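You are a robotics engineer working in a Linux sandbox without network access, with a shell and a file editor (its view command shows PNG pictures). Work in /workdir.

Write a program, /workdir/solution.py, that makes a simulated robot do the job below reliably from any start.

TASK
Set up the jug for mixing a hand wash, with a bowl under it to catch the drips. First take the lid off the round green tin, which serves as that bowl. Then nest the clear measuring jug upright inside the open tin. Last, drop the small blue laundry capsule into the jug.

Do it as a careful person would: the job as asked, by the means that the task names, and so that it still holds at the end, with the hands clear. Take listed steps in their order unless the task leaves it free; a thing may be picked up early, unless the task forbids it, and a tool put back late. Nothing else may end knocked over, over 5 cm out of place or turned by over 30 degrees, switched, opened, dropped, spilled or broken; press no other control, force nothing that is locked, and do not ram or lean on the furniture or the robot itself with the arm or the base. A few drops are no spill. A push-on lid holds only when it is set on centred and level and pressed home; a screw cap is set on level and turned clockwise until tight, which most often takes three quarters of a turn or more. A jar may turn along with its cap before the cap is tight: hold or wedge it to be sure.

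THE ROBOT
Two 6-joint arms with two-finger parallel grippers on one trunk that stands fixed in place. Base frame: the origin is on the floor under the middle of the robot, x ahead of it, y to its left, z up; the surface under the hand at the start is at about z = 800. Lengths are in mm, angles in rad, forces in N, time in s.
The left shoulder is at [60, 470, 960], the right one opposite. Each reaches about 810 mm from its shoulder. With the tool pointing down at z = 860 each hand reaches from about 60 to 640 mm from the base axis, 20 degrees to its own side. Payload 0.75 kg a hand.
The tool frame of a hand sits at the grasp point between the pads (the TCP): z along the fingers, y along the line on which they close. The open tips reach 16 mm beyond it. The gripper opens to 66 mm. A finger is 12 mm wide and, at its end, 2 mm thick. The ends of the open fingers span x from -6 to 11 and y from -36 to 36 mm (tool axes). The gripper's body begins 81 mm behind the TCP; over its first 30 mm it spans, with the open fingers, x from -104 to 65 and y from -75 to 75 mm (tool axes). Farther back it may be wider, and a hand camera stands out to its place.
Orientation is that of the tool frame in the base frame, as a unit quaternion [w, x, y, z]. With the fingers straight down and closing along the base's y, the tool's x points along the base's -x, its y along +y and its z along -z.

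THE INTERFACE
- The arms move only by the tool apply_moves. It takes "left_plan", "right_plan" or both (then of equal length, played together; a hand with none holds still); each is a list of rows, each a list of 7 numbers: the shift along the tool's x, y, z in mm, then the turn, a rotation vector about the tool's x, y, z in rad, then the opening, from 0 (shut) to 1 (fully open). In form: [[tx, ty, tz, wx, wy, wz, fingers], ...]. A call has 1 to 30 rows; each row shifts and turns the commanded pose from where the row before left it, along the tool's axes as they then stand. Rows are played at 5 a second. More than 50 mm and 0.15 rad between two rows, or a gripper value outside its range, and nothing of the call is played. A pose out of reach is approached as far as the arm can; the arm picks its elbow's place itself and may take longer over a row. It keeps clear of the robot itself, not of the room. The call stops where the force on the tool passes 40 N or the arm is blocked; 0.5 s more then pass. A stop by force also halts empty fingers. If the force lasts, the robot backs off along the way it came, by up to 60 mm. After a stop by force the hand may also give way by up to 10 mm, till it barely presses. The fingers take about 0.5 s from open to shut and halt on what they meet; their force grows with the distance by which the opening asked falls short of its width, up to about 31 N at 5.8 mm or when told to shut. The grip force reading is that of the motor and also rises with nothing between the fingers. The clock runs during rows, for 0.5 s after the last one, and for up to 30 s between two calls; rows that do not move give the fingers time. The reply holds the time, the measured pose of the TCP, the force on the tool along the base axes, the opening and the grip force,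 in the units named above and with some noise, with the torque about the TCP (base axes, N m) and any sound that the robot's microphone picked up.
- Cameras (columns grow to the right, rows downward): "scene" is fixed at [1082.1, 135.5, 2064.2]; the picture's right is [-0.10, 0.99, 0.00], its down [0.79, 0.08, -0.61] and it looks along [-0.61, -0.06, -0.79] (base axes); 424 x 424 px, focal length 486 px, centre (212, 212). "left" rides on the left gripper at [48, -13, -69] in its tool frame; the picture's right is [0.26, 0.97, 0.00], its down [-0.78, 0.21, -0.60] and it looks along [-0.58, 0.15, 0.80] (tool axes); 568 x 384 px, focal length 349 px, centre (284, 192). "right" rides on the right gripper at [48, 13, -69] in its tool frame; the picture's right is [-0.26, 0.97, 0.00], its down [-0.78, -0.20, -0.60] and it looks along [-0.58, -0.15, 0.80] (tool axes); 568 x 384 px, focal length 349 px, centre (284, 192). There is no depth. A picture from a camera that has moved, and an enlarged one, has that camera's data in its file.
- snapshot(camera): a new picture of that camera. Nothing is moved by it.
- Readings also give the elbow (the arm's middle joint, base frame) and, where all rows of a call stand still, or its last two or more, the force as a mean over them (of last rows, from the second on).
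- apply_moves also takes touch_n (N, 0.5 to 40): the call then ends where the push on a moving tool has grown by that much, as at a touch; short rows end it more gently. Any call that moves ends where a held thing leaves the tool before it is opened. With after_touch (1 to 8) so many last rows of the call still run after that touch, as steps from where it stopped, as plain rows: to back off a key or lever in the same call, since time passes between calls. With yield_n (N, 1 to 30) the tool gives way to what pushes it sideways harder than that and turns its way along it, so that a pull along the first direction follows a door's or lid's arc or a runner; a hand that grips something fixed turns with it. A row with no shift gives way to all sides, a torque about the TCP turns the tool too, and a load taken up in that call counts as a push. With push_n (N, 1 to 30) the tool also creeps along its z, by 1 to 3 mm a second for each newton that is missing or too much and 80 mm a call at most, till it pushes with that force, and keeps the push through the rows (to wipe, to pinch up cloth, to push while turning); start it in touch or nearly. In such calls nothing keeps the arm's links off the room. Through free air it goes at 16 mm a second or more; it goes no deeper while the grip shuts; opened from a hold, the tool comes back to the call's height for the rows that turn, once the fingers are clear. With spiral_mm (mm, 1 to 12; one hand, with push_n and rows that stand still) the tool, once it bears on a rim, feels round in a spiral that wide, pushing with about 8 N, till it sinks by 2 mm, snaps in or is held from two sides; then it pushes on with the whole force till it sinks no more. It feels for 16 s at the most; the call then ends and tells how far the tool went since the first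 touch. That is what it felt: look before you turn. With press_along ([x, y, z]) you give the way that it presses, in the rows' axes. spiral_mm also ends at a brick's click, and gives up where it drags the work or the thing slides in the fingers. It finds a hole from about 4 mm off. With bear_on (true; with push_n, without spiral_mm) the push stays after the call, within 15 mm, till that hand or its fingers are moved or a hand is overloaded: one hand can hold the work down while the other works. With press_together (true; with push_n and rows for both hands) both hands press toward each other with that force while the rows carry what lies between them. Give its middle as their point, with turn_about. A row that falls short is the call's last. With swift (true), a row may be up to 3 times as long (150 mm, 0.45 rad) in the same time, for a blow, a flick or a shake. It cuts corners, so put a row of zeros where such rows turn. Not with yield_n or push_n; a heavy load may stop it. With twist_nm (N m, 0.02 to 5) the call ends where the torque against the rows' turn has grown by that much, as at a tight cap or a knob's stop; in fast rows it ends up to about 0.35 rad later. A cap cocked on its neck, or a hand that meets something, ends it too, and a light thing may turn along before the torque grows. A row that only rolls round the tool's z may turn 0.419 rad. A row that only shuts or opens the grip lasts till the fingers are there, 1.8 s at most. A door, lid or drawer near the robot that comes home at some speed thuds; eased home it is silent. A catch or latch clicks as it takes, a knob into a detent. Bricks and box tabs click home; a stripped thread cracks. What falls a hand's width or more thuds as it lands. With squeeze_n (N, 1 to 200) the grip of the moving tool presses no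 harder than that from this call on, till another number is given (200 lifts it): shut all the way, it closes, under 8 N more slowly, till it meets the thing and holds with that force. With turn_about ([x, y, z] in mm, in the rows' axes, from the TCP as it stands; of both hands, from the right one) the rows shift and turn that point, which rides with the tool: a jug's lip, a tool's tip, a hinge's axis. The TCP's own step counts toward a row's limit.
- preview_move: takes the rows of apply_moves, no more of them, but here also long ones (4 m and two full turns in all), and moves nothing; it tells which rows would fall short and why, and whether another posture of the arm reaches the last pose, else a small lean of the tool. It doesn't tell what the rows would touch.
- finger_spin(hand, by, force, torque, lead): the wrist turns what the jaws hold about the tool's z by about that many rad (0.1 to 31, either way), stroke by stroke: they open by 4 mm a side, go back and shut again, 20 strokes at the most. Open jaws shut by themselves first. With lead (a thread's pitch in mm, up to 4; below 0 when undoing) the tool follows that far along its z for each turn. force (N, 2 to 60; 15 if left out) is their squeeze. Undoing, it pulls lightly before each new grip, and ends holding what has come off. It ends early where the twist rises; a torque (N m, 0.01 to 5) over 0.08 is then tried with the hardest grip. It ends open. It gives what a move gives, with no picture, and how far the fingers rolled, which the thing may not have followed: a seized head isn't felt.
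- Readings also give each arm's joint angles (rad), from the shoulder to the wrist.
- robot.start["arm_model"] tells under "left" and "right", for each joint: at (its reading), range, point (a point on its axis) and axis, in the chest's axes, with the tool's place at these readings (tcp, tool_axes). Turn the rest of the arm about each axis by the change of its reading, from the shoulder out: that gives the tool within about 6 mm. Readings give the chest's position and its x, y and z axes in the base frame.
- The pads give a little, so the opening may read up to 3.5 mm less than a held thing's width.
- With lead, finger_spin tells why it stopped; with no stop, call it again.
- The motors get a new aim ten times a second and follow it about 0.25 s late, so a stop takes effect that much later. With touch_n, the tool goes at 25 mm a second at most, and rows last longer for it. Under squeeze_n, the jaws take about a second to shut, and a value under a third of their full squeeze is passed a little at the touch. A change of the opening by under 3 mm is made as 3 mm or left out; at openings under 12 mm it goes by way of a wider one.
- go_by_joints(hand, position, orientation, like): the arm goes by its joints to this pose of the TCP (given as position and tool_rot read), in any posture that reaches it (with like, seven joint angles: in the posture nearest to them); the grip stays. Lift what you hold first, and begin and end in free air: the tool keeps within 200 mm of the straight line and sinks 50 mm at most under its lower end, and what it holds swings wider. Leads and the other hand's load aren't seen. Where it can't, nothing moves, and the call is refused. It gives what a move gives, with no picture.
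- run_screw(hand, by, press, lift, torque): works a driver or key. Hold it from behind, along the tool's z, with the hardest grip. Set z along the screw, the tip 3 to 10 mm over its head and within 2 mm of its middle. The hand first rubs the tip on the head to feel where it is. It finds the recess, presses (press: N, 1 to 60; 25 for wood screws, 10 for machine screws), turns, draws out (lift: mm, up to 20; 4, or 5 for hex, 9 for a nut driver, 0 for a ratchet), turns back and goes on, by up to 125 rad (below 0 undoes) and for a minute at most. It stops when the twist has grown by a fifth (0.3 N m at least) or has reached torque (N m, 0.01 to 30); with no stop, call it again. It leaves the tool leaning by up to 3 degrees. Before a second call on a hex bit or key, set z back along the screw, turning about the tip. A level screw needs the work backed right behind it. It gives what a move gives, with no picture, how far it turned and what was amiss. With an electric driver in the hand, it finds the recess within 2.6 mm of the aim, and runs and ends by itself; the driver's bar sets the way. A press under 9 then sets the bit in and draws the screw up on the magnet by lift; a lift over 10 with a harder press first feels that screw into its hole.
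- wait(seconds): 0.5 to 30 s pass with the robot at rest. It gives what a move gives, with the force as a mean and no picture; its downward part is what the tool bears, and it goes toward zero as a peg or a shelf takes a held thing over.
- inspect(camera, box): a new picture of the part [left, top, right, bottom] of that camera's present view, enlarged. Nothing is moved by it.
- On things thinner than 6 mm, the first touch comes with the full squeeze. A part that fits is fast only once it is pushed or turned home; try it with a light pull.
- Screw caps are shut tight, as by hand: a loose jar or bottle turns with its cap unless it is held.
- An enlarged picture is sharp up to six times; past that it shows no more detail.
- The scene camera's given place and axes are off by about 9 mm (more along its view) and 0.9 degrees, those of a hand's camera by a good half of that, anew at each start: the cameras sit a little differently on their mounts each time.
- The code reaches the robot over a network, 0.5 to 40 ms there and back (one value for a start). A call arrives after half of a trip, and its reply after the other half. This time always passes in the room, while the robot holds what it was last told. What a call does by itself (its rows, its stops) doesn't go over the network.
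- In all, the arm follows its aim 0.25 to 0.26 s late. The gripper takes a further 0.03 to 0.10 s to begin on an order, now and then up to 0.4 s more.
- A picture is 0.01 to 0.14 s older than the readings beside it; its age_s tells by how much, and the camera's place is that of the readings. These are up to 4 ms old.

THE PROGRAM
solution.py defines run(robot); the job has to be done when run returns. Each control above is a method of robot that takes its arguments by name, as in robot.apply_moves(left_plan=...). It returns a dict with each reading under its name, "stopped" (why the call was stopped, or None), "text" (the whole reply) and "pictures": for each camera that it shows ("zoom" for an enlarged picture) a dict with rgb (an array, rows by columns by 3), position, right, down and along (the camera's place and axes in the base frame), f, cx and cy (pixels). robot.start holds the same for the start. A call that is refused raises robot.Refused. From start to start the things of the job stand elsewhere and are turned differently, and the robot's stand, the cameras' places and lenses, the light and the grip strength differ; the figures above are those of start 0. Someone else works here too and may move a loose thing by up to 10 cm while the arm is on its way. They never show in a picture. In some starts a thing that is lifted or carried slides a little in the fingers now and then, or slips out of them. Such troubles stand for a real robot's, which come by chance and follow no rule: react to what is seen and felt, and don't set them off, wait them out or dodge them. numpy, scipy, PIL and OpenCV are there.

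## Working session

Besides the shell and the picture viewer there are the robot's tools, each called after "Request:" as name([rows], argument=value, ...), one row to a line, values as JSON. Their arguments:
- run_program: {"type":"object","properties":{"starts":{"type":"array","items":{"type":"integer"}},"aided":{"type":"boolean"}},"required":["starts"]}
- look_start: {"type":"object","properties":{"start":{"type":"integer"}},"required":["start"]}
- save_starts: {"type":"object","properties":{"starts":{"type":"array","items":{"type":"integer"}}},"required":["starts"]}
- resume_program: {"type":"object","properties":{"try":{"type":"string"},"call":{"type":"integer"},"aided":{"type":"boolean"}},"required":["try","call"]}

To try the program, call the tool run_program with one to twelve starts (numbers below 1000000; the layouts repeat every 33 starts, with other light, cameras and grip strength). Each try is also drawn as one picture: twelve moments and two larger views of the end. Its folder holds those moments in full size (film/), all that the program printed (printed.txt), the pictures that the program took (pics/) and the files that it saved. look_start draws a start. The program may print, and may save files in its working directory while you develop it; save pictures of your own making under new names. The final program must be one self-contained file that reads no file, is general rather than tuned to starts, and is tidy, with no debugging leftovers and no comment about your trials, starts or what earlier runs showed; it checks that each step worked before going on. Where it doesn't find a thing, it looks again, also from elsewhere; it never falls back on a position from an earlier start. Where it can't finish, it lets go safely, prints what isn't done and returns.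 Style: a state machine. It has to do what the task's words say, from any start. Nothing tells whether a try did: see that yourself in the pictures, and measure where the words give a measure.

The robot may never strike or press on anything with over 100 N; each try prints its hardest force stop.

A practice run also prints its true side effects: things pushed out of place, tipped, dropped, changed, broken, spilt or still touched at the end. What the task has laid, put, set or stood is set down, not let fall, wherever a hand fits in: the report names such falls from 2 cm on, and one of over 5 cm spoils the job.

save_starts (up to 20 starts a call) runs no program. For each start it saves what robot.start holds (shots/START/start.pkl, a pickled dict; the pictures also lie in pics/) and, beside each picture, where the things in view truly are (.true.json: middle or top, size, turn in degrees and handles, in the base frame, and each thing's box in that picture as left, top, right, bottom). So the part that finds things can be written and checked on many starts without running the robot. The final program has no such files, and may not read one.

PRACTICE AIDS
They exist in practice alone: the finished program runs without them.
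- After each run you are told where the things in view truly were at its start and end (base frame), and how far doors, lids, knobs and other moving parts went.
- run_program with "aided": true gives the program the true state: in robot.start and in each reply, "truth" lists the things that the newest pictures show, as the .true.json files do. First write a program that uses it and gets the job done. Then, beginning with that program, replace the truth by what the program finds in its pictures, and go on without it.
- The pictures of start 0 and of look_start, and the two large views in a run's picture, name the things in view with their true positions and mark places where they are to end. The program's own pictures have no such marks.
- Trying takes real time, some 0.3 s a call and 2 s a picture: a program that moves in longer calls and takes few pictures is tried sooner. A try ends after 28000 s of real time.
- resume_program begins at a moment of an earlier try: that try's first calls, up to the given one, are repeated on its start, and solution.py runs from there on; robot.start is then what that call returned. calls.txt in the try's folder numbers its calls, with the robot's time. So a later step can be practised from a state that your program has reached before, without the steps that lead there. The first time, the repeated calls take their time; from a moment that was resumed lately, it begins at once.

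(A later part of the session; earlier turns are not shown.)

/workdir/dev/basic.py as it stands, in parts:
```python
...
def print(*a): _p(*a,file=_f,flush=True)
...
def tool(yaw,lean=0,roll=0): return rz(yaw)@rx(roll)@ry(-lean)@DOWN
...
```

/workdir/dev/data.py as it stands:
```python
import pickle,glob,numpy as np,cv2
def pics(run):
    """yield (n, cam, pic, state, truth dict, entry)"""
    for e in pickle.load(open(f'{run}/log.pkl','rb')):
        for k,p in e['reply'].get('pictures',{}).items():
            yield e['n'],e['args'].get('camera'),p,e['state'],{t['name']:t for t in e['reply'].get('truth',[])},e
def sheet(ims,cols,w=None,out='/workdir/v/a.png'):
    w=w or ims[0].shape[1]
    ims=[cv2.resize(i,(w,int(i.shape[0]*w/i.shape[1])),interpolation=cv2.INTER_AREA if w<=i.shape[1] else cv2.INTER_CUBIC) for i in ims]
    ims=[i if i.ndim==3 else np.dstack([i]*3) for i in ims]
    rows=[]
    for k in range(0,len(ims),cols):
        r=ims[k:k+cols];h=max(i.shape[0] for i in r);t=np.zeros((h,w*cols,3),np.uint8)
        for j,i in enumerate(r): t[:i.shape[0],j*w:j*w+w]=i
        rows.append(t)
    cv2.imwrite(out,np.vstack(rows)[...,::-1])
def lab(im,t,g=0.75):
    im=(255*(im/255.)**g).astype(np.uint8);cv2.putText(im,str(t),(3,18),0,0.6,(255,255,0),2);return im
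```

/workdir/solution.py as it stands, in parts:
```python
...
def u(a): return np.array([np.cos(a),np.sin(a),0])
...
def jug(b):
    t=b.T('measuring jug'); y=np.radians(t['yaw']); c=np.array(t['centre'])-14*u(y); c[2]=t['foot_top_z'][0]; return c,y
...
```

View /workdir/v/a.png

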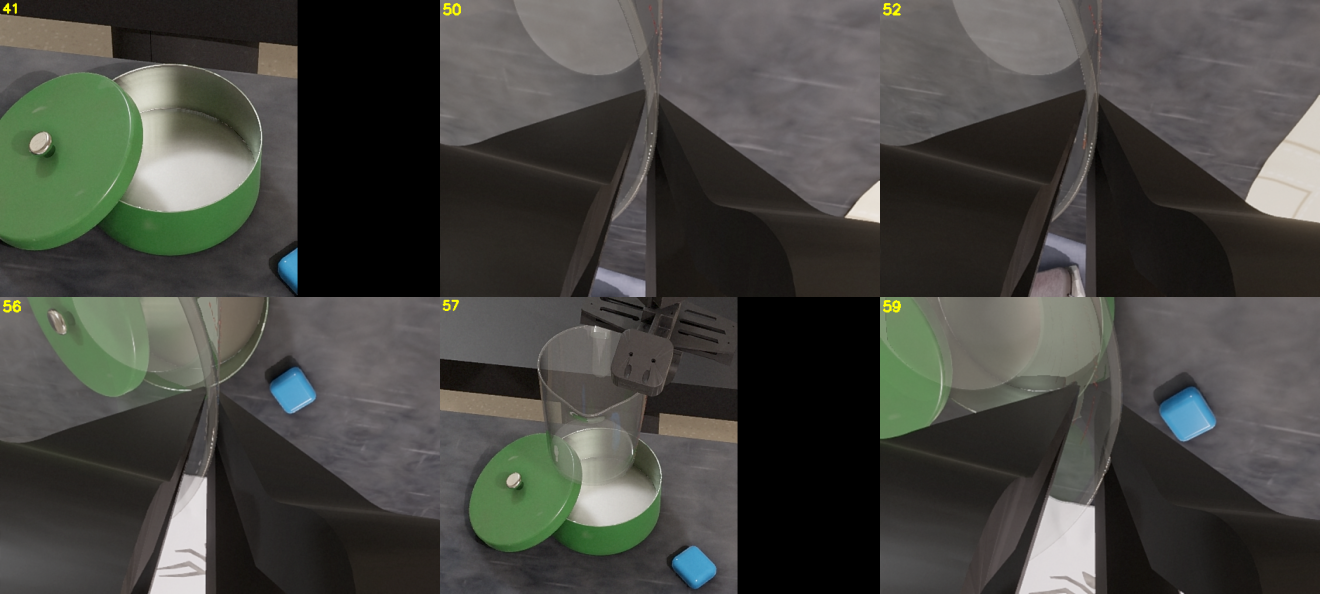

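```bash
cd /workdir && mkdir -p src && cat > src/00_head.py <<'EOF'
"""Open the green tin, nest the measuring jug in it and drop the capsule into the jug.

The job is a state machine (class Job). Its SURVEY state looks at the table and
chooses the next step from what it sees, so every step is checked before the
next one begins, and a step that was disturbed is done again.

The arms' readings are good to a few millimetres but off by some degrees, so
things are found by fitting their known shapes to pictures, and every grasp is
steered by the hand's own camera. Lengths are in mm, angles in rad, forces in N.
"""
from dataclasses import dataclass, field, replace
from enum import Enum, auto

import cv2
import numpy as np
from scipy.spatial.transform import Rotation

UP = np.array([0.0, 0.0, 1.0])
SIDES = ("left", "right")


class Setback(Exception):
    """A step did not work; the table is surveyed anew."""


# ---------------------------------------------------------------- geometry

def norm(v):
    return np.linalg.norm(v, axis=-1)


def unit(v):
    return v / np.maximum(norm(v), 1e-9)[..., None]


def flat(v):
    """The horizontal part of a vector."""
    return v * (1.0, 1.0, 0.0)


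def wrap(angle):
    return (angle + np.pi) % (2 * np.pi) - np.pi


def heading(angle):
    """Horizontal unit vectors at these angles from the base's x."""
    return np.stack([np.cos(angle), np.sin(angle), np.zeros_like(angle)], -1)


def bearing(v):
    return np.arctan2(v[..., 1], v[..., 0])


def about(axis, angle):
    """Rotation matrices about the x (0), y (1) or z (2) axis."""
    i, j = (axis + 1) % 3, (axis + 2) % 3
    m = np.zeros(np.shape(angle) + (3, 3))
    m[..., axis, axis] = 1.0
    m[..., i, i] = m[..., j, j] = np.cos(angle)
    m[..., j, i] = np.sin(angle)
    m[..., i, j] = -np.sin(angle)
    return m


def turn(vector):
    return Rotation.from_rotvec(vector).as_matrix()


def turn_vector(matrix):
    return Rotation.from_matrix(matrix).as_rotvec()


def swing(a, b):
    """The smallest rotation that takes direction a to direction b."""
    axis = np.cross(unit(a), unit(b))
    return turn(unit(axis) * np.arctan2(norm(axis), unit(a) @ unit(b)))


def tool_axes(yaw, lean=0.0, roll=0.0):
    """A tool that points down, its camera looking toward yaw.

    The fingers lean toward yaw by lean, and to the left of it by roll.
    """
    return about(2, yaw) @ about(0, roll) @ about(1, np.pi - np.asarray(lean))
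EOF
cat > src/10_arm.py <<'EOF'


# ---------------------------------------------------------------- arms

FULL_GAP = 66.0
TIP_LENGTH = 16.0
ROW_SHIFT, ROW_TURN, ROWS_PER_CALL = 48.0, 0.145, 30
STRETCH_RESERVE = 22.0      # near full stretch, friction reads as a large force
JOINT_RESERVE = 0.1


class Link:
    """The robot's controls, with the newest readings kept at hand."""

    def __init__(self, robot):
        self.robot = robot
        self.readings = robot.start

    def act(self, control, **arguments):
        self.readings = getattr(self.robot, control)(**arguments)
        return self.readings

    def picture(self, camera, box=None):
        if box is None:
            return self.robot.snapshot(camera=camera)["pictures"][camera]
        return self.robot.inspect(camera=camera, box=[int(v) for v in box])["pictures"]["zoom"]


class Arm:
    """Kinematics and moves of one arm.

    Its six angles are the waist's bearing, the upper arm's slant from the
    vertical, the elbow's bend and the wrist's roll, bend and roll.
    """

    def __init__(self, link, side):
        self.link, self.side = link, side
        start = link.robot.start
        model = start["arm_model"][side]
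        points = np.array(model["point"] + [model["tcp"]]) + start["chest position"]
        self.shoulder = points[1]
        self.upper, self.fore, self.hand = norm(np.diff(points[[1, 3, 5, 7]], axis=0))
        self.reach = self.upper + self.fore - STRETCH_RESERVE
        self.limits = np.array(model["range"])[[0, 1, 3, 4, 5, 6]]
        self.limits[1] += self.solve(points[7], np.array(model["tool_axes"]).T)[1] - model["at"][1]
        self.limits[4, 0] = 0.2
        self.opening = 1.0
        self.lead = np.zeros(6)     # by how much the command is ahead of each joint

    @property
    def position(self):
        return np.array(self.link.readings[self.side + "_position"])

    @property
    def axes(self):
        w, x, y, z = self.link.readings[self.side + "_tool_rot"]
        return Rotation.from_quat([x, y, z, w]).as_matrix()

    @property
    def angles(self):
        return self.solve(self.position, self.axes)

    @property
    def gap(self):
        return self.link.readings[self.side + "_finger_gap"]

    @property
    def force(self):
        return np.array(self.link.readings[self.side + "_contact_force"])

    def wrist(self, position, axes):
        return position - self.hand * axes[..., 2]

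    def stretch(self, position, axes):
        return norm(self.wrist(position, axes) - self.shoulder)

    def solve(self, position, axes):
        """The angles that give these tool poses, with the elbow up."""
        line = self.wrist(position, axes) - self.shoulder
        a, b = self.upper, self.fore
        c = np.clip(norm(line), 20.0, a + b - 0.01)
        waist = bearing(line)
        slant = (np.arctan2(norm(flat(line)), line[..., 2])
                 - np.arccos((a * a + c * c - b * b) / (2 * a * c)))
        bend = np.arccos((c * c - a * a - b * b) / (2 * a * b))
        m = about(1, -slant - bend) @ about(2, -waist) @ axes
        return np.stack([waist, slant, bend, np.arctan2(m[..., 1, 2], m[..., 0, 2]),
                         np.arccos(np.clip(m[..., 2, 2], -1, 1)),
                         np.arctan2(m[..., 2, 1], -m[..., 2, 0])], -1)

    def elbow(self, q):
        return self.shoulder + self.upper * (about(2, q[..., 0]) @ about(1, q[..., 1]))[..., 2]

    def pose(self, q):
        """The tool's position and axes at these angles."""
        forearm = about(2, q[..., 0]) @ about(1, q[..., 1] + q[..., 2])
        axes = forearm @ about(2, q[..., 3]) @ about(1, q[..., 4]) @ about(2, q[..., 5])
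        return self.elbow(q) + self.fore * forearm[..., 2] + self.hand * axes[..., 2], axes

    def reaches(self, position, axes, slack=0.0):
        """Whether the arm takes these poses; slack (0 to 1) spends that part of its reserve."""
        q, reserve = self.solve(position, axes), JOINT_RESERVE * (1 - slack)
        inside = (q > self.limits[:, 0] + reserve) & (q < self.limits[:, 1] - reserve)
        out = norm(flat(self.wrist(position, axes) - self.shoulder))
        return (inside.all(-1) & (out > 150 - 40 * slack)
                & (self.stretch(position, axes) < self.reach + STRETCH_RESERVE * slack))

    def friction_lead(self, q, direction):
        """How far the command has to be ahead for the joints to move this way."""
        lever = norm(flat(self.wrist(*self.pose(q)) - self.shoulder))
        forward = np.array([0.003, 0.010, 0.008, 0.004, 0.005, 0.002])
        backward = np.array([0.003, 0.00006 * lever, 0.009, 0.004, 0.005, 0.002])
        return np.where(direction > 0, forward, -backward)

    def follow(self, path, pressing=False, **options):
        """Go through these angles, one row each. Returns why the arm stopped, or None."""
        path = list(path)
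        while path:
            q = self.angles
            lead, run, rows = self.lead, np.zeros(6), []
            command = q + lead
            while path and len(rows) < ROWS_PER_CALL - 4:
                step = path[0] - q
                q = path.pop(0)
                run = np.where(run * step < 0, step, run + step)
                lead = lead + np.clip(abs(step) / 0.003, 0, 1) * (self.friction_lead(q, step) - lead)
                rows += self.rows(self.pose(command), self.pose(q + lead))
                command = q + lead
            stopped = self.play(rows, command, **options)
            if stopped:
                return stopped
            if not pressing:
                self.lead = np.where(abs(run) > 0.06, lead, self.lead)
        return None

    def rows(self, start, end):
        """The fewest rows that take the command from one pose to another."""
        shift = start[1].T @ (end[0] - start[0])
        twist = turn_vector(start[1].T @ end[1])
        n = int(max(norm(shift) / ROW_SHIFT, norm(twist) / ROW_TURN)) + 1
        return [[float(v) for v in (*(turn(-twist * i / n) @ shift / n), *(twist / n), self.opening)]
                for i in range(n)]

    def play(self, rows, command, **options):
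        stopped = self.link.act("apply_moves", **{self.side + "_plan": rows}, **options)["stopped"]
        self.lead = np.zeros(6) if stopped else np.clip(command - self.angles, -0.08, 0.08)
        return stopped

    def line(self, position, axes=None, step=20.0, start=None):
        """The angles along a straight move that eases in and out."""
        p0, r0 = start or (self.position, self.axes)
        twist = np.zeros(3) if axes is None else turn_vector(axes @ r0.T)
        s = eased(max(norm(position - p0) / step, norm(twist) / 0.1))[:, None]
        return self.solve(p0 + s * (position - p0), turn(s * twist) @ r0)

    def arc(self, position, axes, step=35.0, start=None):
        """The angles along a move in which all joints turn evenly."""
        q0, q1 = self.solve(*(start or (self.position, self.axes))), self.solve(position, axes)
        p, r = self.pose(np.linspace(q0, q1, 9))
        length = norm(np.diff(p, axis=0)).sum()
        twist = norm(turn_vector(r[1:] @ r[:-1].transpose(0, 2, 1))).sum()
        return q0 + eased(max(length / step, twist / 0.125))[:, None] * (q1 - q0)

    def move(self, position, axes=None, step=20.0, **options):
        return self.follow(self.line(position, axes, step), **options)

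    def grip(self, gap, rows=2, **options):
        self.opening = float(np.clip(gap / FULL_GAP, 0, 1))
        return self.play([[0, 0, 0, 0, 0, 0, self.opening]] * rows, self.angles + self.lead, **options)


def eased(steps):
    """Fractions up to 1, at most 1/steps apart, and closer at both ends."""
    n = int(steps) + (3 if steps > 1.5 else 1)
    speed = np.minimum(np.minimum(np.arange(1, n + 1), np.arange(n, 0, -1)), 3)
    return np.cumsum(speed) / speed.sum()
EOF
cat > dev/wrap.py <<'EOF'
"""dev only: logs every call of the robot"""
import pickle,builtins,traceback,time,cv2,numpy as np
class Logged:
    def __init__(s,robot):
        s._r=robot;s.start=robot.start;s.Refused=robot.Refused;s.n=0;s.state=robot.start;s.truth={}
        s.f=open('log.pk','wb');s.out=open('out.txt','w');s._put('start',{},robot.start)
    def _put(s,name,k,r):
        if 'left_position' in r: s.state=r
        for t in r.get('truth',[]): s.truth[t['name']]=t
        r=dict(r);r['pictures']={c:dict(p,rgb=cv2.imencode('.png',p['rgb'])[1]) for c,p in r.get('pictures',{}).items()}
        pickle.dump(dict(n=s.n,name=name,args=k,reply=r,tag=getattr(s,'_tag',''),truth=dict(s.truth),state={a:b for a,b in s.state.items() if a not in('pictures','truth','text')}),s.f);s.f.flush()
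    def __getattr__(s,name):
        if name.startswith('_'): raise AttributeError(name)
        def f(**k):
            r=getattr(s._r,name)(**k);s.n+=1;s._put(name,k,r)
            import re
            x=[l for l in r['text'].split('\n') if not re.match(r'(left_|right_|clock|chest|taken|\d\.\d+ times|(left|right) joints allow|stops so far)',l)]
            if x: s.say('  !!',[l[:130] for l in x])
            return r
        return f
    def say(s,*a): builtins.print(s.n,*a,file=s.out,flush=True)
EOF
cat >> dev/data.py <<'EOF'
def entries(run):
    f=open(f'{run}/log.pk','rb')
    while True:
        try: e=pickle.load(f)
        except EOFError: return
        for p in e['reply']['pictures'].values(): p['rgb']=cv2.imdecode(p['rgb'],1)
        yield e
EOF
cat > dev/t_shape.py <<'EOF'

def run(robot):
    import sys; sys.path.insert(0,'/workdir/dev'); from wrap import Logged
    np.set_printoptions(precision=1,suppress=True)
    r=Logged(robot); link=Link(r); a=Arm(link,'right'); c=robot.start['pictures']['scene']
    def zoom(P,mm):
        d=P-c['position']; z=d@c['along']; u=c['cx']+c['f']*(d@c['right'])/z; v=c['cy']+c['f']*(d@c['down'])/z
        h=int(mm*c['f']/z); u=np.clip(u,h,424-h); v=np.clip(v,h,424-h); link.picture('scene',[u-h,v-h,u+h,v+h])
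    l=Arm(link,'left'); l.follow(l.arc(np.array([280,560,1160.]),tool_axes(0.3))); r.say(l.position)
    p=np.array([520,-130,1090.]); v=unit(p+70*UP-c['position']); side=unit(np.cross(UP,v)); z=np.cross(side,v); z=z*np.sign(-z[2])
    for R in (np.c_[-v,np.cross(z,-v),z],np.c_[np.cross(-v,z),-v,z]):
        for k in range(20):
            if a.reaches(p,R): break
            p=p+[-10,-10,0]
        r.say(p,a.solve(p,R))
        a.follow(a.arc(p,R)); r.say(a.position-p); a.move(p,R); r.say(a.position-p); r._tag='shape'; zoom(p-R[:,2]*100,150); zoom(p-R[:,2]*40,75)
    r._tag='fingers'
    for h in (a,l):
        h.follow(h.arc(np.array([480,h.shoulder[1]*0.8,1150.]),tool_axes(0,1.0)))
        for g in (66,45,20,0):
            h.grip(g,3); link.picture(h.side)
    for p in ([350,60,1064],[350,88,1030],[356,70,1020],[356,70,1100],[356,70,1040],[352,66,1040],[356,72,1036],[356,72,1044],[400,-300,1100],[400,-300,1000],[404,-300,1000],[400,-296,1004]):
        p=np.array(p,float)+[0,0,20]; R=tool_axes(1.0,0.7)
        a.follow(a.arc(p,R)); r.say(p,a.position-p,np.degrees(turn_vector(a.axes@R.T)),a.force,a.stretch(p,R).round())
EOF
cat src/00_head.py src/10_arm.py dev/t_shape.py > solution.py
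```

```text
(no output)
```

Request:
run_program(starts=[21], aided=true)

```text
start 21: the program ran to its end; ended at 46 s after 39 calls; force stops 0; side effects: none; picture: runs/008_start21/film.png
truly, at the start (base frame, mm): mending tin middle [370.0, -28.0, 830.0], turned -90.0 degrees; measuring jug middle [363.0, 248.0, 872.0], turned 4.0 degrees; laundry capsule middle [488.0, 139.0, 809.0], turned -76.0 degrees; lid middle [370.0, -28.0, 863.0], turned -90.0 degrees; thread spool middle [470.0, 372.0, 821.0], turned -90.0 degrees; chevron reflector middle [554.0, -430.0, 800.0], its own corners [[527.0, -392.0, 800.0], [527.0, -468.0, 800.0], [590.0, -430.0, 800.0], [590.0, -430.0, 800.0]], 100% lying open
truly, at the end (base frame, mm): mending tin middle [370.0, -28.0, 830.0], turned -90.0 degrees; measuring jug middle [363.0, 248.0, 872.0], turned 4.0 degrees; laundry capsule middle [488.0, 139.0, 809.0], turned -76.0 degrees; chevron reflector middle [554.0, -430.0, 800.0], its own corners [[527.0, -392.0, 800.0], [527.0, -468.0, 800.0], [590.0, -430.0, 800.0], [590.0, -430.0, 800.0]], 100% lying open; lid middle [370.0, -28.0, 863.0], turned -90.0 degrees; thread spool middle [470.0, 372.0, 821.0], turned -90.0 degrees; reflector strip middle [570.0, 460.0, 800.0], its own corners [[563.0, 531.0, 800.0], [553.0, 391.0, 800.0], [577.0, 389.0, 800.0], [587.0, 529.0, 800.0]], 100% lying open; iron middle [833.0, 369.0, 895.0], turned 37.0 degrees
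```

```bash
cd /workdir && d=$(ls -d runs/* | tail -1) && cat $d/out.txt && python3 - $d <<'EOF'
import sys;sys.path.insert(0,'dev')
from data import *
from scipy.spatial.transform import Rotation as Ro
ims=[]
for e in entries(sys.argv[1]):
    if e['tag']=='shape' and e['name']=='inspect':
        c=e['reply']['pictures']['zoom'];s=e['state'];q=s['right_tool_rot'];R=Ro.from_quat(q[1:]+q[:1]).as_matrix();p=np.array(s['right_position'])
        im=cv2.resize(lab(c['rgb'],'',0.6),None,fx=1.4,fy=1.4)
        d=p-c['position'];k=1.4*c['f']/(d@c['along'])
        for i in range(0,400,20):
            x=int(i*k);cv2.line(im,(x,0),(x,600),(255,255,0) if i%100==0 else (90,140,90),1);cv2.line(im,(0,x),(600,x),(255,255,0) if i%100==0 else (90,140,90),1)
        ims.append(im)
sheet(ims,2)
EOF
```

```text
1 [ 278.8  560.6 1156.9]
1 [ 430. -220. 1090.] [0.5 0.7 0.6 0.4 2.1 1.1]
2 [ 0.1  0.8 -1.5]
3 [ 1.2  0.7 -2.8]
5 [ 430. -220. 1090.] [ 0.5  0.7  0.6  0.4  2.1 -0.5]
6 [ 0.7 -0.7 -3.6]
7 [-0.2 -0.8 -1.9]
28 [ 350.   60. 1084.] [ 0.2 -2.7 -2.1] [-0.9 -0.6  0.1] [-11.6 -21.9 -10.5] 550.0
29 [ 350.   88. 1050.] [ 1.1  2.9 -0.7] [-0.1 -0.5 -0. ] [ -9.9 -19.9  -5.6] 556.0
30 [ 356.   70. 1040.] [-1.3  0.  -2.3] [-0.   0.  -0.1] [12.1 24.1  6.1] 540.0
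31 [ 356.   70. 1120.] [ 0.  -2.6  1.9] [-0.1 -0.1 -0.4] [-14.5 -25.6 -15.2] 579.0
32 [ 356.   70. 1060.] [0.7 2.6 2.8] [ 0.4 -0.  -0.1] [13.7 26.5  6.9] 549.0
33 [ 352.   66. 1060.] [ 0.5  0.1 -2.7] [-0.4 -0.3 -0.1] [14.  25.5  7.1] 544.0
34 [ 356.   72. 1056.] [-1.5  0.  -1.1] [-0.2  0.2 -0.2] [-12.4 -22.4  -9.2] 549.0
35 [ 356.   72. 1064.] [-1.2  0.3 -1. ] [-0.2  0.2 -0.2] [-13.  -23.5  -9.4] 552.0
36 [ 400. -300. 1120.] [ 0.4 -0.4 -2.1] [0.5 0.7 0.1] [13.8  5.8  6.2] 418.0
37 [ 400. -300. 1020.] [1.2 0.1 3.3] [ 0.2 -0.4 -0.2] [ 2.  -2.   8.2] 350.0
38 [ 404. -300. 1020.] [-2.   0.2 -0.3] [ 0.1  0.1 -0.1] [-13.1  -3.9  -2.5] 353.0
39 [ 400. -296. 1024.] [ 0.   0.2 -2.3] [-0.   0.4  0.1] [  0.6   0.1 -11.6] 353.0
```

View /workdir/v/a.png

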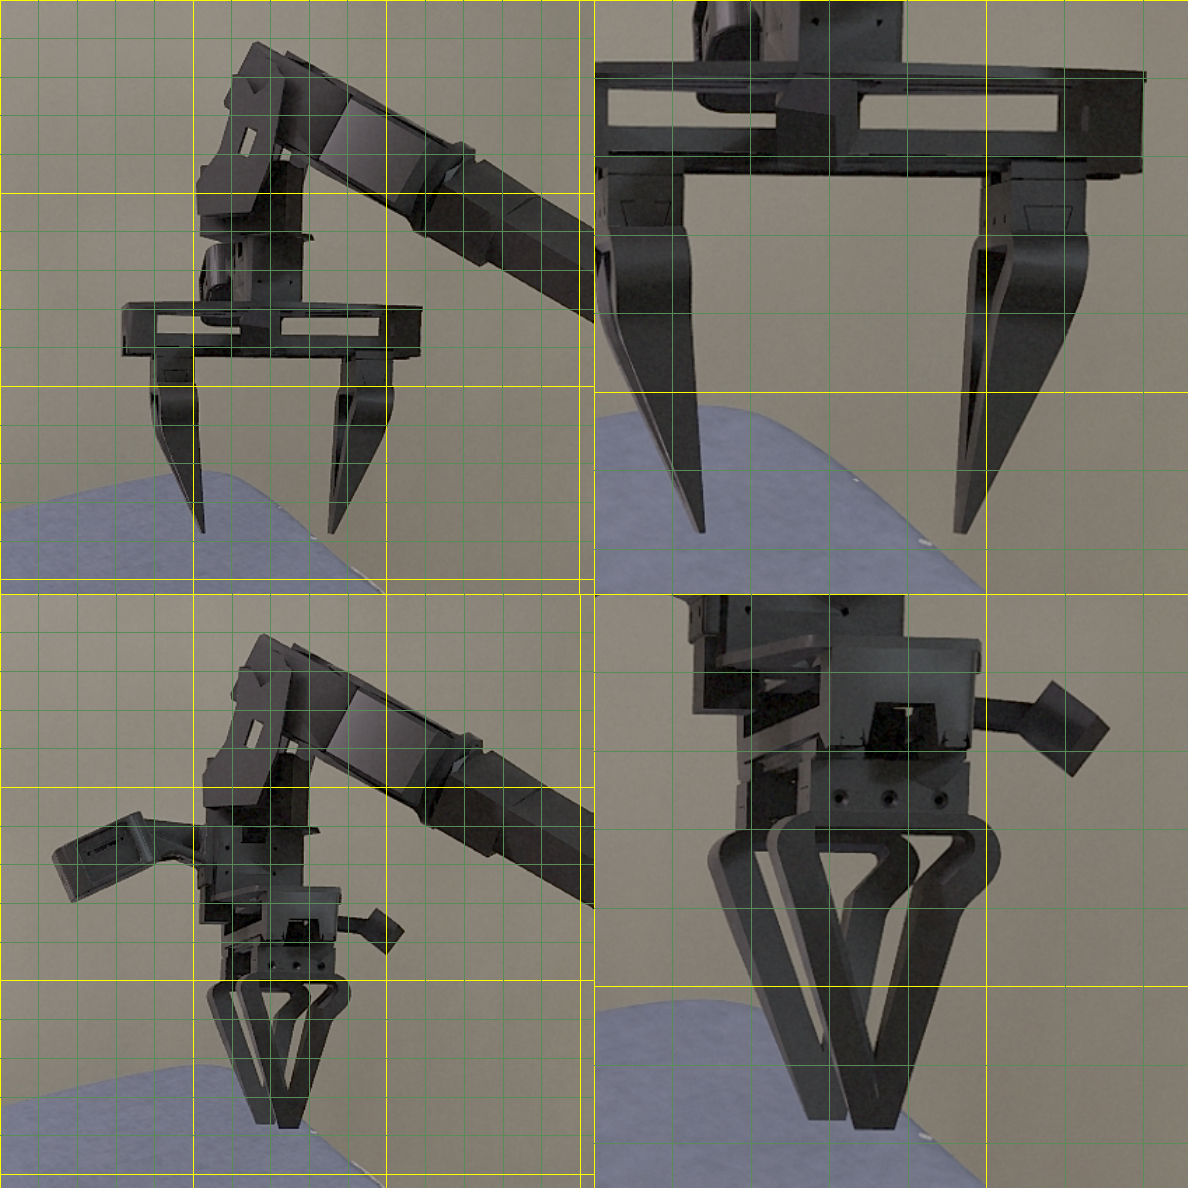

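```bash
cd /workdir
python3 - <<'EOF'
import sys;sys.path.insert(0,'dev')
from data import *
from scipy.spatial.transform import Rotation as Ro
ims=[]
F=np.array([[-2.8,0,16],[7.8,0,16],[-2.8,2.5,16],[7.8,2.5,16],[-26,3,-52],[31,3,-52],[-26,28,-50],[31,28,-50],[-21,25,-36],[25,25,-36],[-24,4,-63],[30,4,-63],[-24,28,-63],[30,28,-63]])
for e in entries('runs/008_start21'):
    if e['tag']=='fingers' and e['name']=='snapshot':
        h=e['args']['camera'];c=e['reply']['pictures'][h];s=e['state'];q=s[h+'_tool_rot'];R=Ro.from_quat(q[1:]+q[:1]).as_matrix();p=np.array(s[h+'_position']);g=s[h+'_finger_gap']
        if 30<g<50: continue
        im=lab(c['rgb'],g,0.5)
        for sg in (1,-1):
            P=(F+[0,g/2,0])*[1,sg,1]@R.T+p-c['position'];z=np.maximum(P@c['along'],3);u=np.c_[c['cx']+c['f']*(P@c['right'])/z,c['cy']+c['f']*(P@c['down'])/z]
            cv2.polylines(im,[cv2.convexHull(u.astype(np.int32))],True,(255,0,0),1)
        ims.append(im)
sheet([ims[i] for i in (0,3,1,4,2,5)],2,520)
EOF
```

```text
(no output)
```

View /workdir/v/a.png

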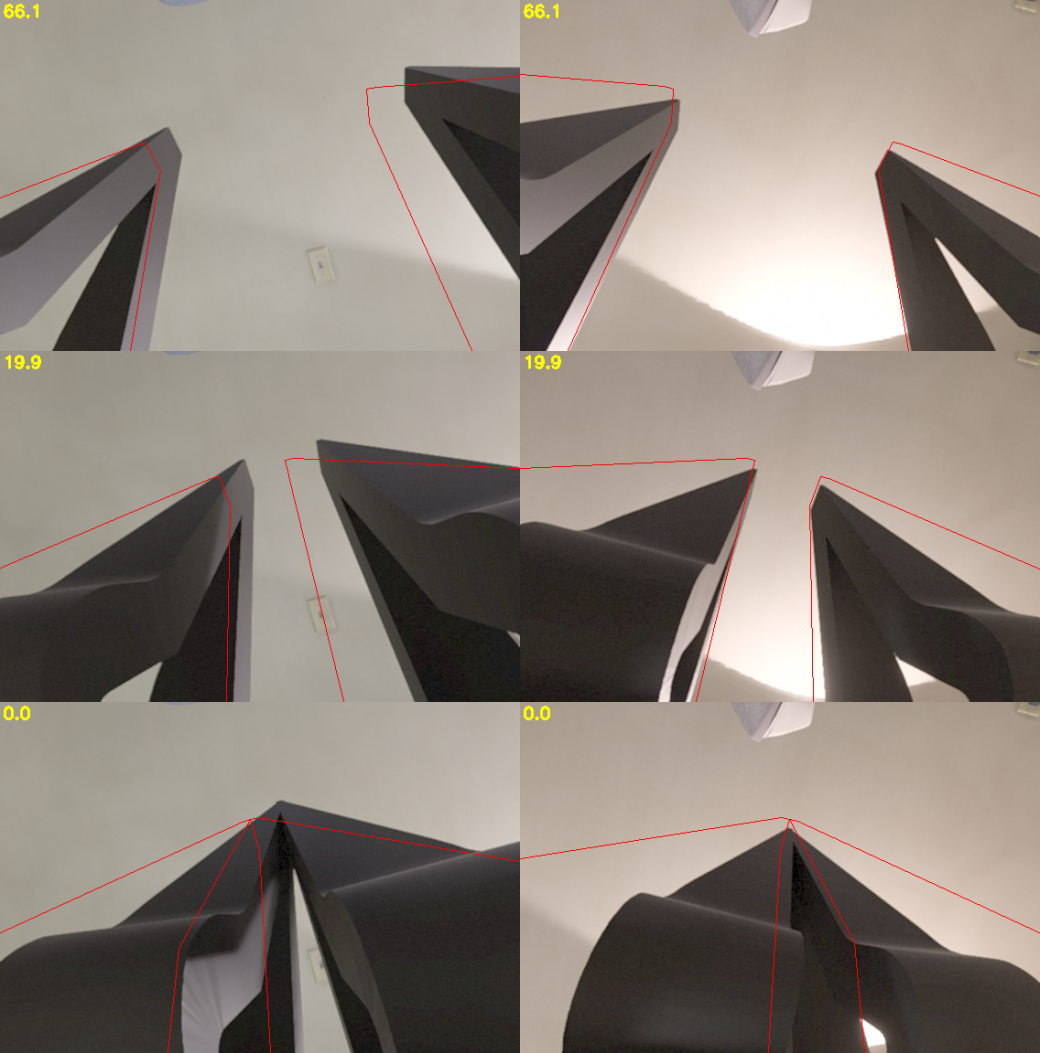

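```bash
cd /workdir && cat > src/20_paths.py <<'EOF'


# ---------------------------------------------------------------- clear paths

# Spheres (x, y, z, radius) that cover the hand, in tool axes; a finger's y counts from its pad.
BODY_SPHERES = np.array(
    [(x, y, -91, 16) for x in (-5, 13) for y in (-62, -37, -12, 12, 37, 62)]
    + [(52, 13, -85, 15), (52, -13, -85, 15), (-88, 0, -121, 28), (-60, 0, -132, 24),
       (0, 0, -125, 36), (0, 0, -165, 34), (0, 0, -200, 36)], float)
FINGER_SPHERES = np.array(
    [(2.5, 2, 10, 6), (2.5, 5, -4, 10), (-4, 9, -20, 11), (9, 9, -20, 11), (-10, 14, -38, 14),
     (15, 14, -38, 14), (-14, 16, -57, 16), (19, 16, -57, 16)], float)
PATH_CLEARANCE = 28.0


def cylinder_gap(centres, radii, cylinders):
    """Least distance from spheres to upright cylinders (x, y, top, radius)."""
    if len(cylinders) == 0:
        return np.full(centres.shape[:-2], np.inf)
    cylinders = np.asarray(cylinders)
    d = centres[..., None, :] - cylinders[:, :3]
    beside, above = norm(d[..., :2]) - cylinders[:, 3], d[..., 2]
    outside = np.hypot(np.maximum(beside, 0), np.maximum(above, 0))
    inside = np.minimum(np.maximum(beside, above), 0)
    return (outside + inside - radii[:, None]).min((-1, -2))


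def finger_spheres(gap):
    one = FINGER_SPHERES + (0, gap / 2, 0, 0)
    return np.vstack([one, one * (1, -1, 1, 1)])


def placed(spheres, position, axes):
    """Centres and radii of spheres that ride on the tool."""
    return position[..., None, :] + spheres[:, :3] @ np.swapaxes(axes, -1, -2), spheres[:, 3]


def arm_spheres(arm, q, riding):
    """Centres and radii of the spheres of an arm and of those that ride on its tool."""
    position, axes = arm.pose(q)
    centres, radii = placed(riding, position, axes)
    elbow, wrist = arm.elbow(q)[..., None, :], arm.wrist(position, axes)[..., None, :]
    s = np.linspace(0, 1, 8, endpoint=False)[:, None]
    links = [elbow + s * (wrist - elbow), arm.shoulder + s * (elbow - arm.shoulder)]
    return np.concatenate([centres] + links, -2), np.r_[radii, np.full(8, 32.0), np.full(8, 45.0)]


def clearance(arm, q, riding, cylinders):
    return cylinder_gap(*arm_spheres(arm, q, riding), cylinders)


def raised(arm, position, axes, height):
    """This pose lifted to a height, drawn toward the shoulder where the reach demands it."""
    position = position + UP * max(height - position[2], 0)
    line = arm.wrist(position, axes) - arm.shoulder
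    most = np.sqrt(max(arm.reach ** 2 - line[2] ** 2, 150.0 ** 2))
    return position - unit(flat(line)) * max(norm(flat(line)) - most, 0), axes


def route(arm, position, axes, cylinders, riding, step=35.0):
    """Angles that lead to a pose, over the things in the way."""
    here = (arm.position, arm.axes)
    ends = np.array([arm.angles, arm.solve(position, axes)])
    wanted = min(PATH_CLEARANCE, clearance(arm, ends, riding, cylinders).min() - 3)
    low = min(here[0][2], position[2])
    options = []
    for height in low + np.arange(0, 281, 35):
        first, last = raised(arm, *here, height), raised(arm, position, axes, height)
        legs = [arm.arc(*last, step, start=first)]
        if height > here[0][2]:
            legs.insert(0, arm.line(*first, 0.7 * step))
        if height > position[2]:
            legs.append(arm.line(position, axes, 0.7 * step, start=last))
        path = np.vstack(legs)
        least = clearance(arm, path, riding, cylinders).min()
        if least >= wanted:
            return path
        options.append((least, path))
    return max(options, key=lambda option: option[0])[1]
EOF
cat > dev/t_collect.py <<'EOF'

def run(robot):
    import sys; sys.path.insert(0,'/workdir/dev'); from wrap import Logged
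    np.set_printoptions(precision=1,suppress=True)
    r=Logged(robot); link=Link(r); A={s:Arm(link,s) for s in SIDES}; c=robot.start['pictures']['scene']
    rng=np.random.default_rng(int(c['position'][2]*10))
    def zoom(P,mm):
        d=P-c['position']; z=d@c['along']; u=c['cx']+c['f']*(d@c['right'])/z; v=c['cy']+c['f']*(d@c['down'])/z
        h=max(36,int(mm*c['f']/z)); u=np.clip(u,h,424-h); v=np.clip(v,h,424-h); link.picture('scene',[u-h,v-h,u+h,v+h])
    def P(n):
        t=r.truth[n]; p=np.array(t['centre'])
        if n=='measuring jug': p=p-14*heading(np.radians(t['yaw']))
        return p
    def cyl():
        C=[[0,0,800,3000]]
        for n,t in r.truth.items():
            if 'size' in t: C.append([*t['centre'][:2],t['foot_top_z'][1],max(t['size'][:2])/2])
        return C
    H=np.vstack([BODY_SPHERES,finger_spheres(66)])
    def go(a,p,R): return a.follow(route(a,p,R,cyl(),H))
    def park(a,lean=0.):
        R=tool_axes(0.,lean); go(a,a.shoulder+[220,np.sign(a.shoulder[1])*30,390]+200*R[:,2],R)
    r._tag='fingers'
    for a in A.values(): park(a,0.9); link.picture(a.side); park(a)
    def survey():
        r._tag='scene'; link.picture('scene')
        for n,m in (('mending tin',130),('measuring jug',150),('laundry capsule',60)):
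            if n in r.truth: r._tag='zoom '+n; zoom(P(n),m)
    def views(a,n,count,dz,dist):
        r._tag=n; p0=robot.start['pictures'][a.side]; q=robot.start[a.side+'_tool_rot']; R0=Rotation.from_quat(q[1:]+q[:1]).as_matrix()
        mp=R0.T@(p0['position']-robot.start[a.side+'_position']); M=R0.T@np.c_[p0['right'],p0['down'],p0['along']]
        k=0
        for i in range(400):
            T=P(n)+dz*UP; R=tool_axes(bearing(T-a.shoulder)+rng.uniform(-2.9,2.9),rng.uniform(-0.7,0.3),rng.uniform(-0.2,0.2))
            ray=unit(np.array([rng.uniform(-.15,.15),rng.uniform(-.3,-.1),1])); p=T-R@(mp+M@ray*rng.uniform(*dist))
            if a.reaches(p,R) and p[0]>200 and clearance(a,a.solve(p,R),H,cyl())>22:
                go(a,p,R); link.picture(a.side); k+=1
                if k==count: break
    survey()
    for a in A.values():
        views(a,'mending tin',4,30,(150,330)); views(a,'measuring jug',4,50,(150,330)); views(a,'laundry capsule',2,0,(130,250)); park(a)
    k=P('mending tin')+48*UP; a=A['left' if k[1]>0 else 'right']
    def lean(k):
        for l in np.arange(0,0.7,0.1):
            R=tool_axes(bearing(k-a.shoulder),l)
            if a.reaches(k+60*UP,R): return R
    def touch():
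        f=[]
        for i in range(12):
            a.move(a.position-3*UP,pressing=True); f.append(a.force[2])
            if f[-1]>12: break
    R=lean(k); go(a,k+40*UP,R); a.grip(40); k=P('mending tin')+48*UP; a.move(k+12*UP,R,8); touch(); a.grip(0,3); a.move(a.position+40*UP,None,6); r._tag='held lid'; link.picture(a.side)
    obs=[x for x in cyl()[1:]]
    cs=[(np.hypot(x-k[0],y-k[1]),x,y) for x in k[0]+np.arange(-20,60,20) for y in np.arange(-540,540,20) if all(np.hypot(x-o[0],y-o[1])>o[3]+100 for o in obs) and a.reaches(np.array([x,y,920.]),about(2,bearing(np.array([x,y,0])-a.shoulder)-bearing(k-a.shoulder))@R)]
    _,x,y=min(cs); q=np.array([x,y,832.]); R=about(2,bearing(q-a.shoulder)-bearing(k-a.shoulder))@R
    a.follow(route(a,q+15*UP,R,cyl()[1:],np.vstack([H]+[[60*np.cos(t),60*np.sin(t),25,20] for t in np.arange(0,6.2,0.5)]),15)); touch(); link.picture(a.side); a.grip(66,3); a.move(a.position+50*UP); park(a)
    survey()
    for a in A.values():
        views(a,'mending tin',3,20,(180,330)); views(a,'lid',1,0,(150,300)); park(a)
EOF
cat src/00_head.py src/10_arm.py src/20_paths.py dev/t_collect.py > solution.py
```

```text
(no output)
```

Request:
run_program(starts=[2,4,15,22,29,31], aided=true)

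```text
start 2: the program ran to its end; ended at 150 s after 84 calls; force stops 0; side effects: none; picture: runs/009_start2/film.png
truly, at the start (base frame, mm): mending tin middle [370.0, -174.0, 830.0], turned -90.0 degrees; measuring jug middle [307.0, 17.0, 872.0], turned 6.0 degrees; laundry capsule middle [474.0, 30.0, 809.0], turned 61.0 degrees; lid middle [370.0, -174.0, 863.0], turned -90.0 degrees; thread spool middle [470.0, 226.0, 821.0], turned -90.0 degrees
truly, at the end (base frame, mm): mending tin middle [371.0, -177.0, 830.0], turned -89.0 degrees; measuring jug middle [307.0, 17.0, 872.0], turned 6.0 degrees; laundry capsule middle [474.0, 30.0, 809.0], turned 61.0 degrees; lid middle [383.0, -350.0, 817.0], turned -115.0 degrees; lint roller middle [310.0, -750.0, 826.0], turned -78.0 degrees; ruler middle [410.0, -750.0, 801.0], turned -94.0 degrees
truly, parts that move: dial turns from 0 (shut) to 355 (open) degrees: 0 at the start, 0 to 0 on the way, 0 at the end

start 4: the program ran to its end; ended at 180 s after 97 calls; force stops 0; side effects: none; picture: runs/009_start4/film.png
truly, at the start (base frame, mm): mending tin middle [320.0, -86.0, 830.0], turned -90.0 degrees; measuring jug middle [301.0, 183.0, 872.0], turned 85.0 degrees; laundry capsule middle [432.0, 130.0, 809.0], turned -162.0 degrees; lid middle [320.0, -86.0, 863.0], turned -90.0 degrees; thread spool middle [420.0, 314.0, 821.0], turned -90.0 degrees
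truly, at the end (base frame, mm): mending tin middle [318.0, -85.0, 830.0], turned -91.0 degrees; measuring jug middle [301.0, 183.0, 872.0], turned 85.0 degrees; laundry capsule middle [432.0, 130.0, 809.0], turned -162.0 degrees; thread spool middle [420.0, 314.0, 821.0], turned -90.0 degrees; lid middle [338.0, -258.0, 817.0], turned -111.0 degrees; dial middle [520.0, -690.0, 848.0], turned to 0.0 degrees (shut 0.0, open 355.0); lint roller middle [260.0, -750.0, 826.0], turned -78.0 degrees; chevron reflector middle [504.0, -380.0, 800.0], its own corners [[477.0, -342.0, 800.0], [477.0, -418.0, 800.0], [540.0, -380.0, 800.0], [540.0, -380.0, 800.0]], 100% lying open; ruler middle [360.0, -750.0, 801.0], turned -94.0 degrees; pencil middle [420.0, -730.0, 804.0], turned -81.0 degrees
truly, parts that move: dial turns from 0 (shut) to 355 (open) degrees: 0 at the start, 0 to 0 on the way, 0 at the end

start 15: the program ran to its end; ended at 204 s after 100 calls; force stops 0; side effects: none; picture: runs/009_start15/film.png
truly, at the start (base frame, mm): mending tin middle [320.0, -130.0, 830.0], turned -90.0 degrees; measuring jug middle [303.0, 60.0, 872.0], turned 78.0 degrees; laundry capsule middle [471.0, -59.0, 809.0], turned -61.0 degrees; lid middle [320.0, -130.0, 863.0], turned -90.0 degrees; thread spool middle [420.0, 270.0, 821.0], turned -90.0 degrees
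truly, at the end (base frame, mm): mending tin middle [318.0, -128.0, 830.0], turned -89.0 degrees; measuring jug middle [303.0, 60.0, 872.0], turned 78.0 degrees; laundry capsule middle [471.0, -59.0, 809.0], turned -61.0 degrees; lint roller middle [260.0, -700.0, 826.0], turned -78.0 degrees; lid middle [352.0, -282.0, 817.0], turned -113.0 degrees; ruler middle [360.0, -700.0, 801.0], turned -94.0 degrees; dial middle [520.0, -640.0, 848.0], turned to 0.0 degrees (shut 0.0, open 355.0); pencil middle [420.0, -680.0, 804.0], turned -81.0 degrees; thread spool middle [420.0, 270.0, 821.0], turned -90.0 degrees; kitchen timer middle [520.0, -640.0, 817.0], turned -102.0 degrees
truly, parts that move: dial turns from 0 (shut) to 355 (open) degrees: 0 at the start, 0 to 0 on the way, 0 at the end

start 22: the program ran to its end; ended at 150 s after 87 calls; force stops 0; side effects: none; picture: runs/009_start22/film.png
truly, at the start (base frame, mm): mending tin middle [370.0, -47.0, 830.0], turned -90.0 degrees; measuring jug middle [331.0, 348.0, 872.0], turned 117.0 degrees; laundry capsule middle [523.0, 217.0, 809.0], turned -131.0 degrees; thread spool middle [470.0, 353.0, 821.0], turned -90.0 degrees; lid middle [370.0, -47.0, 863.0], turned -90.0 degrees; chevron reflector middle [554.0, -380.0, 800.0], its own corners [[527.0, -342.0, 800.0], [527.0, -418.0, 800.0], [590.0, -380.0, 800.0], [590.0, -380.0, 800.0]], 100% lying open
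truly, at the end (base frame, mm): mending tin middle [374.0, -51.0, 830.0], turned -90.0 degrees; measuring jug middle [331.0, 348.0, 872.0], turned 117.0 degrees; laundry capsule middle [523.0, 217.0, 809.0], turned -131.0 degrees; thread spool middle [470.0, 353.0, 821.0], turned -90.0 degrees; lid middle [386.0, -256.0, 817.0], turned -108.0 degrees; lint roller middle [310.0, -750.0, 826.0], turned -78.0 degrees; ruler middle [410.0, -750.0, 801.0], turned -94.0 degrees
truly, parts that move: dial turns from 0 (shut) to 355 (open) degrees: 0 at the start, 0 to 0 on the way, 0 at the end

start 29: the program ran to its end; ended at 146 s after 88 calls; force stops 0; side effects: none; picture: runs/009_start29/film.png
truly, at the start (base frame, mm): mending tin middle [370.0, -210.0, 830.0], turned -90.0 degrees; measuring jug middle [309.0, 68.0, 872.0], turned -177.0 degrees; laundry capsule middle [516.0, -226.0, 809.0], turned 14.0 degrees; lid middle [370.0, -210.0, 863.0], turned -90.0 degrees; chevron reflector middle [554.0, -330.0, 800.0], its own corners [[527.0, -292.0, 800.0], [527.0, -368.0, 800.0], [590.0, -330.0, 800.0], [590.0, -330.0, 800.0]], 100% lying open
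truly, at the end (base frame, mm): mending tin middle [373.0, -208.0, 830.0], turned -90.0 degrees; measuring jug middle [309.0, 68.0, 872.0], turned -177.0 degrees; laundry capsule middle [516.0, -226.0, 809.0], turned 14.0 degrees; lid middle [371.0, -421.0, 817.0], turned -119.0 degrees; lint roller middle [310.0, -700.0, 826.0], turned -78.0 degrees; ruler middle [410.0, -700.0, 801.0], turned -94.0 degrees; pencil middle [470.0, -680.0, 804.0], turned -81.0 degrees; dial middle [570.0, -640.0, 848.0], turned to 0.0 degrees (shut 0.0, open 355.0)
truly, parts that move: dial turns from 0 (shut) to 355 (open) degrees: 0 at the start, 0 to 0 on the way, 0 at the end

start 31: the program ran to its end; ended at 214 s after 102 calls; force stops 0; side effects: none; picture: runs/009_start31/film.png
truly, at the start (base frame, mm): mending tin middle [370.0, -105.0, 830.0], turned -90.0 degrees; measuring jug middle [450.0, 94.0, 872.0], turned -16.0 degrees; laundry capsule middle [501.0, -87.0, 809.0], turned 60.0 degrees; lid middle [370.0, -105.0, 863.0], turned -90.0 degrees; thread spool middle [470.0, 295.0, 821.0], turned -90.0 degrees
truly, at the end (base frame, mm): mending tin middle [373.0, -110.0, 830.0], turned -90.0 degrees; measuring jug middle [450.0, 94.0, 872.0], turned -16.0 degrees; laundry capsule middle [501.0, -87.0, 809.0], turned 60.0 degrees; lid middle [365.0, -283.0, 817.0], turned -109.0 degrees; chevron reflector middle [554.0, -480.0, 800.0], its own corners [[527.0, -442.0, 800.0], [527.0, -518.0, 800.0], [590.0, -480.0, 800.0], [590.0, -480.0, 800.0]], 100% lying open
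```

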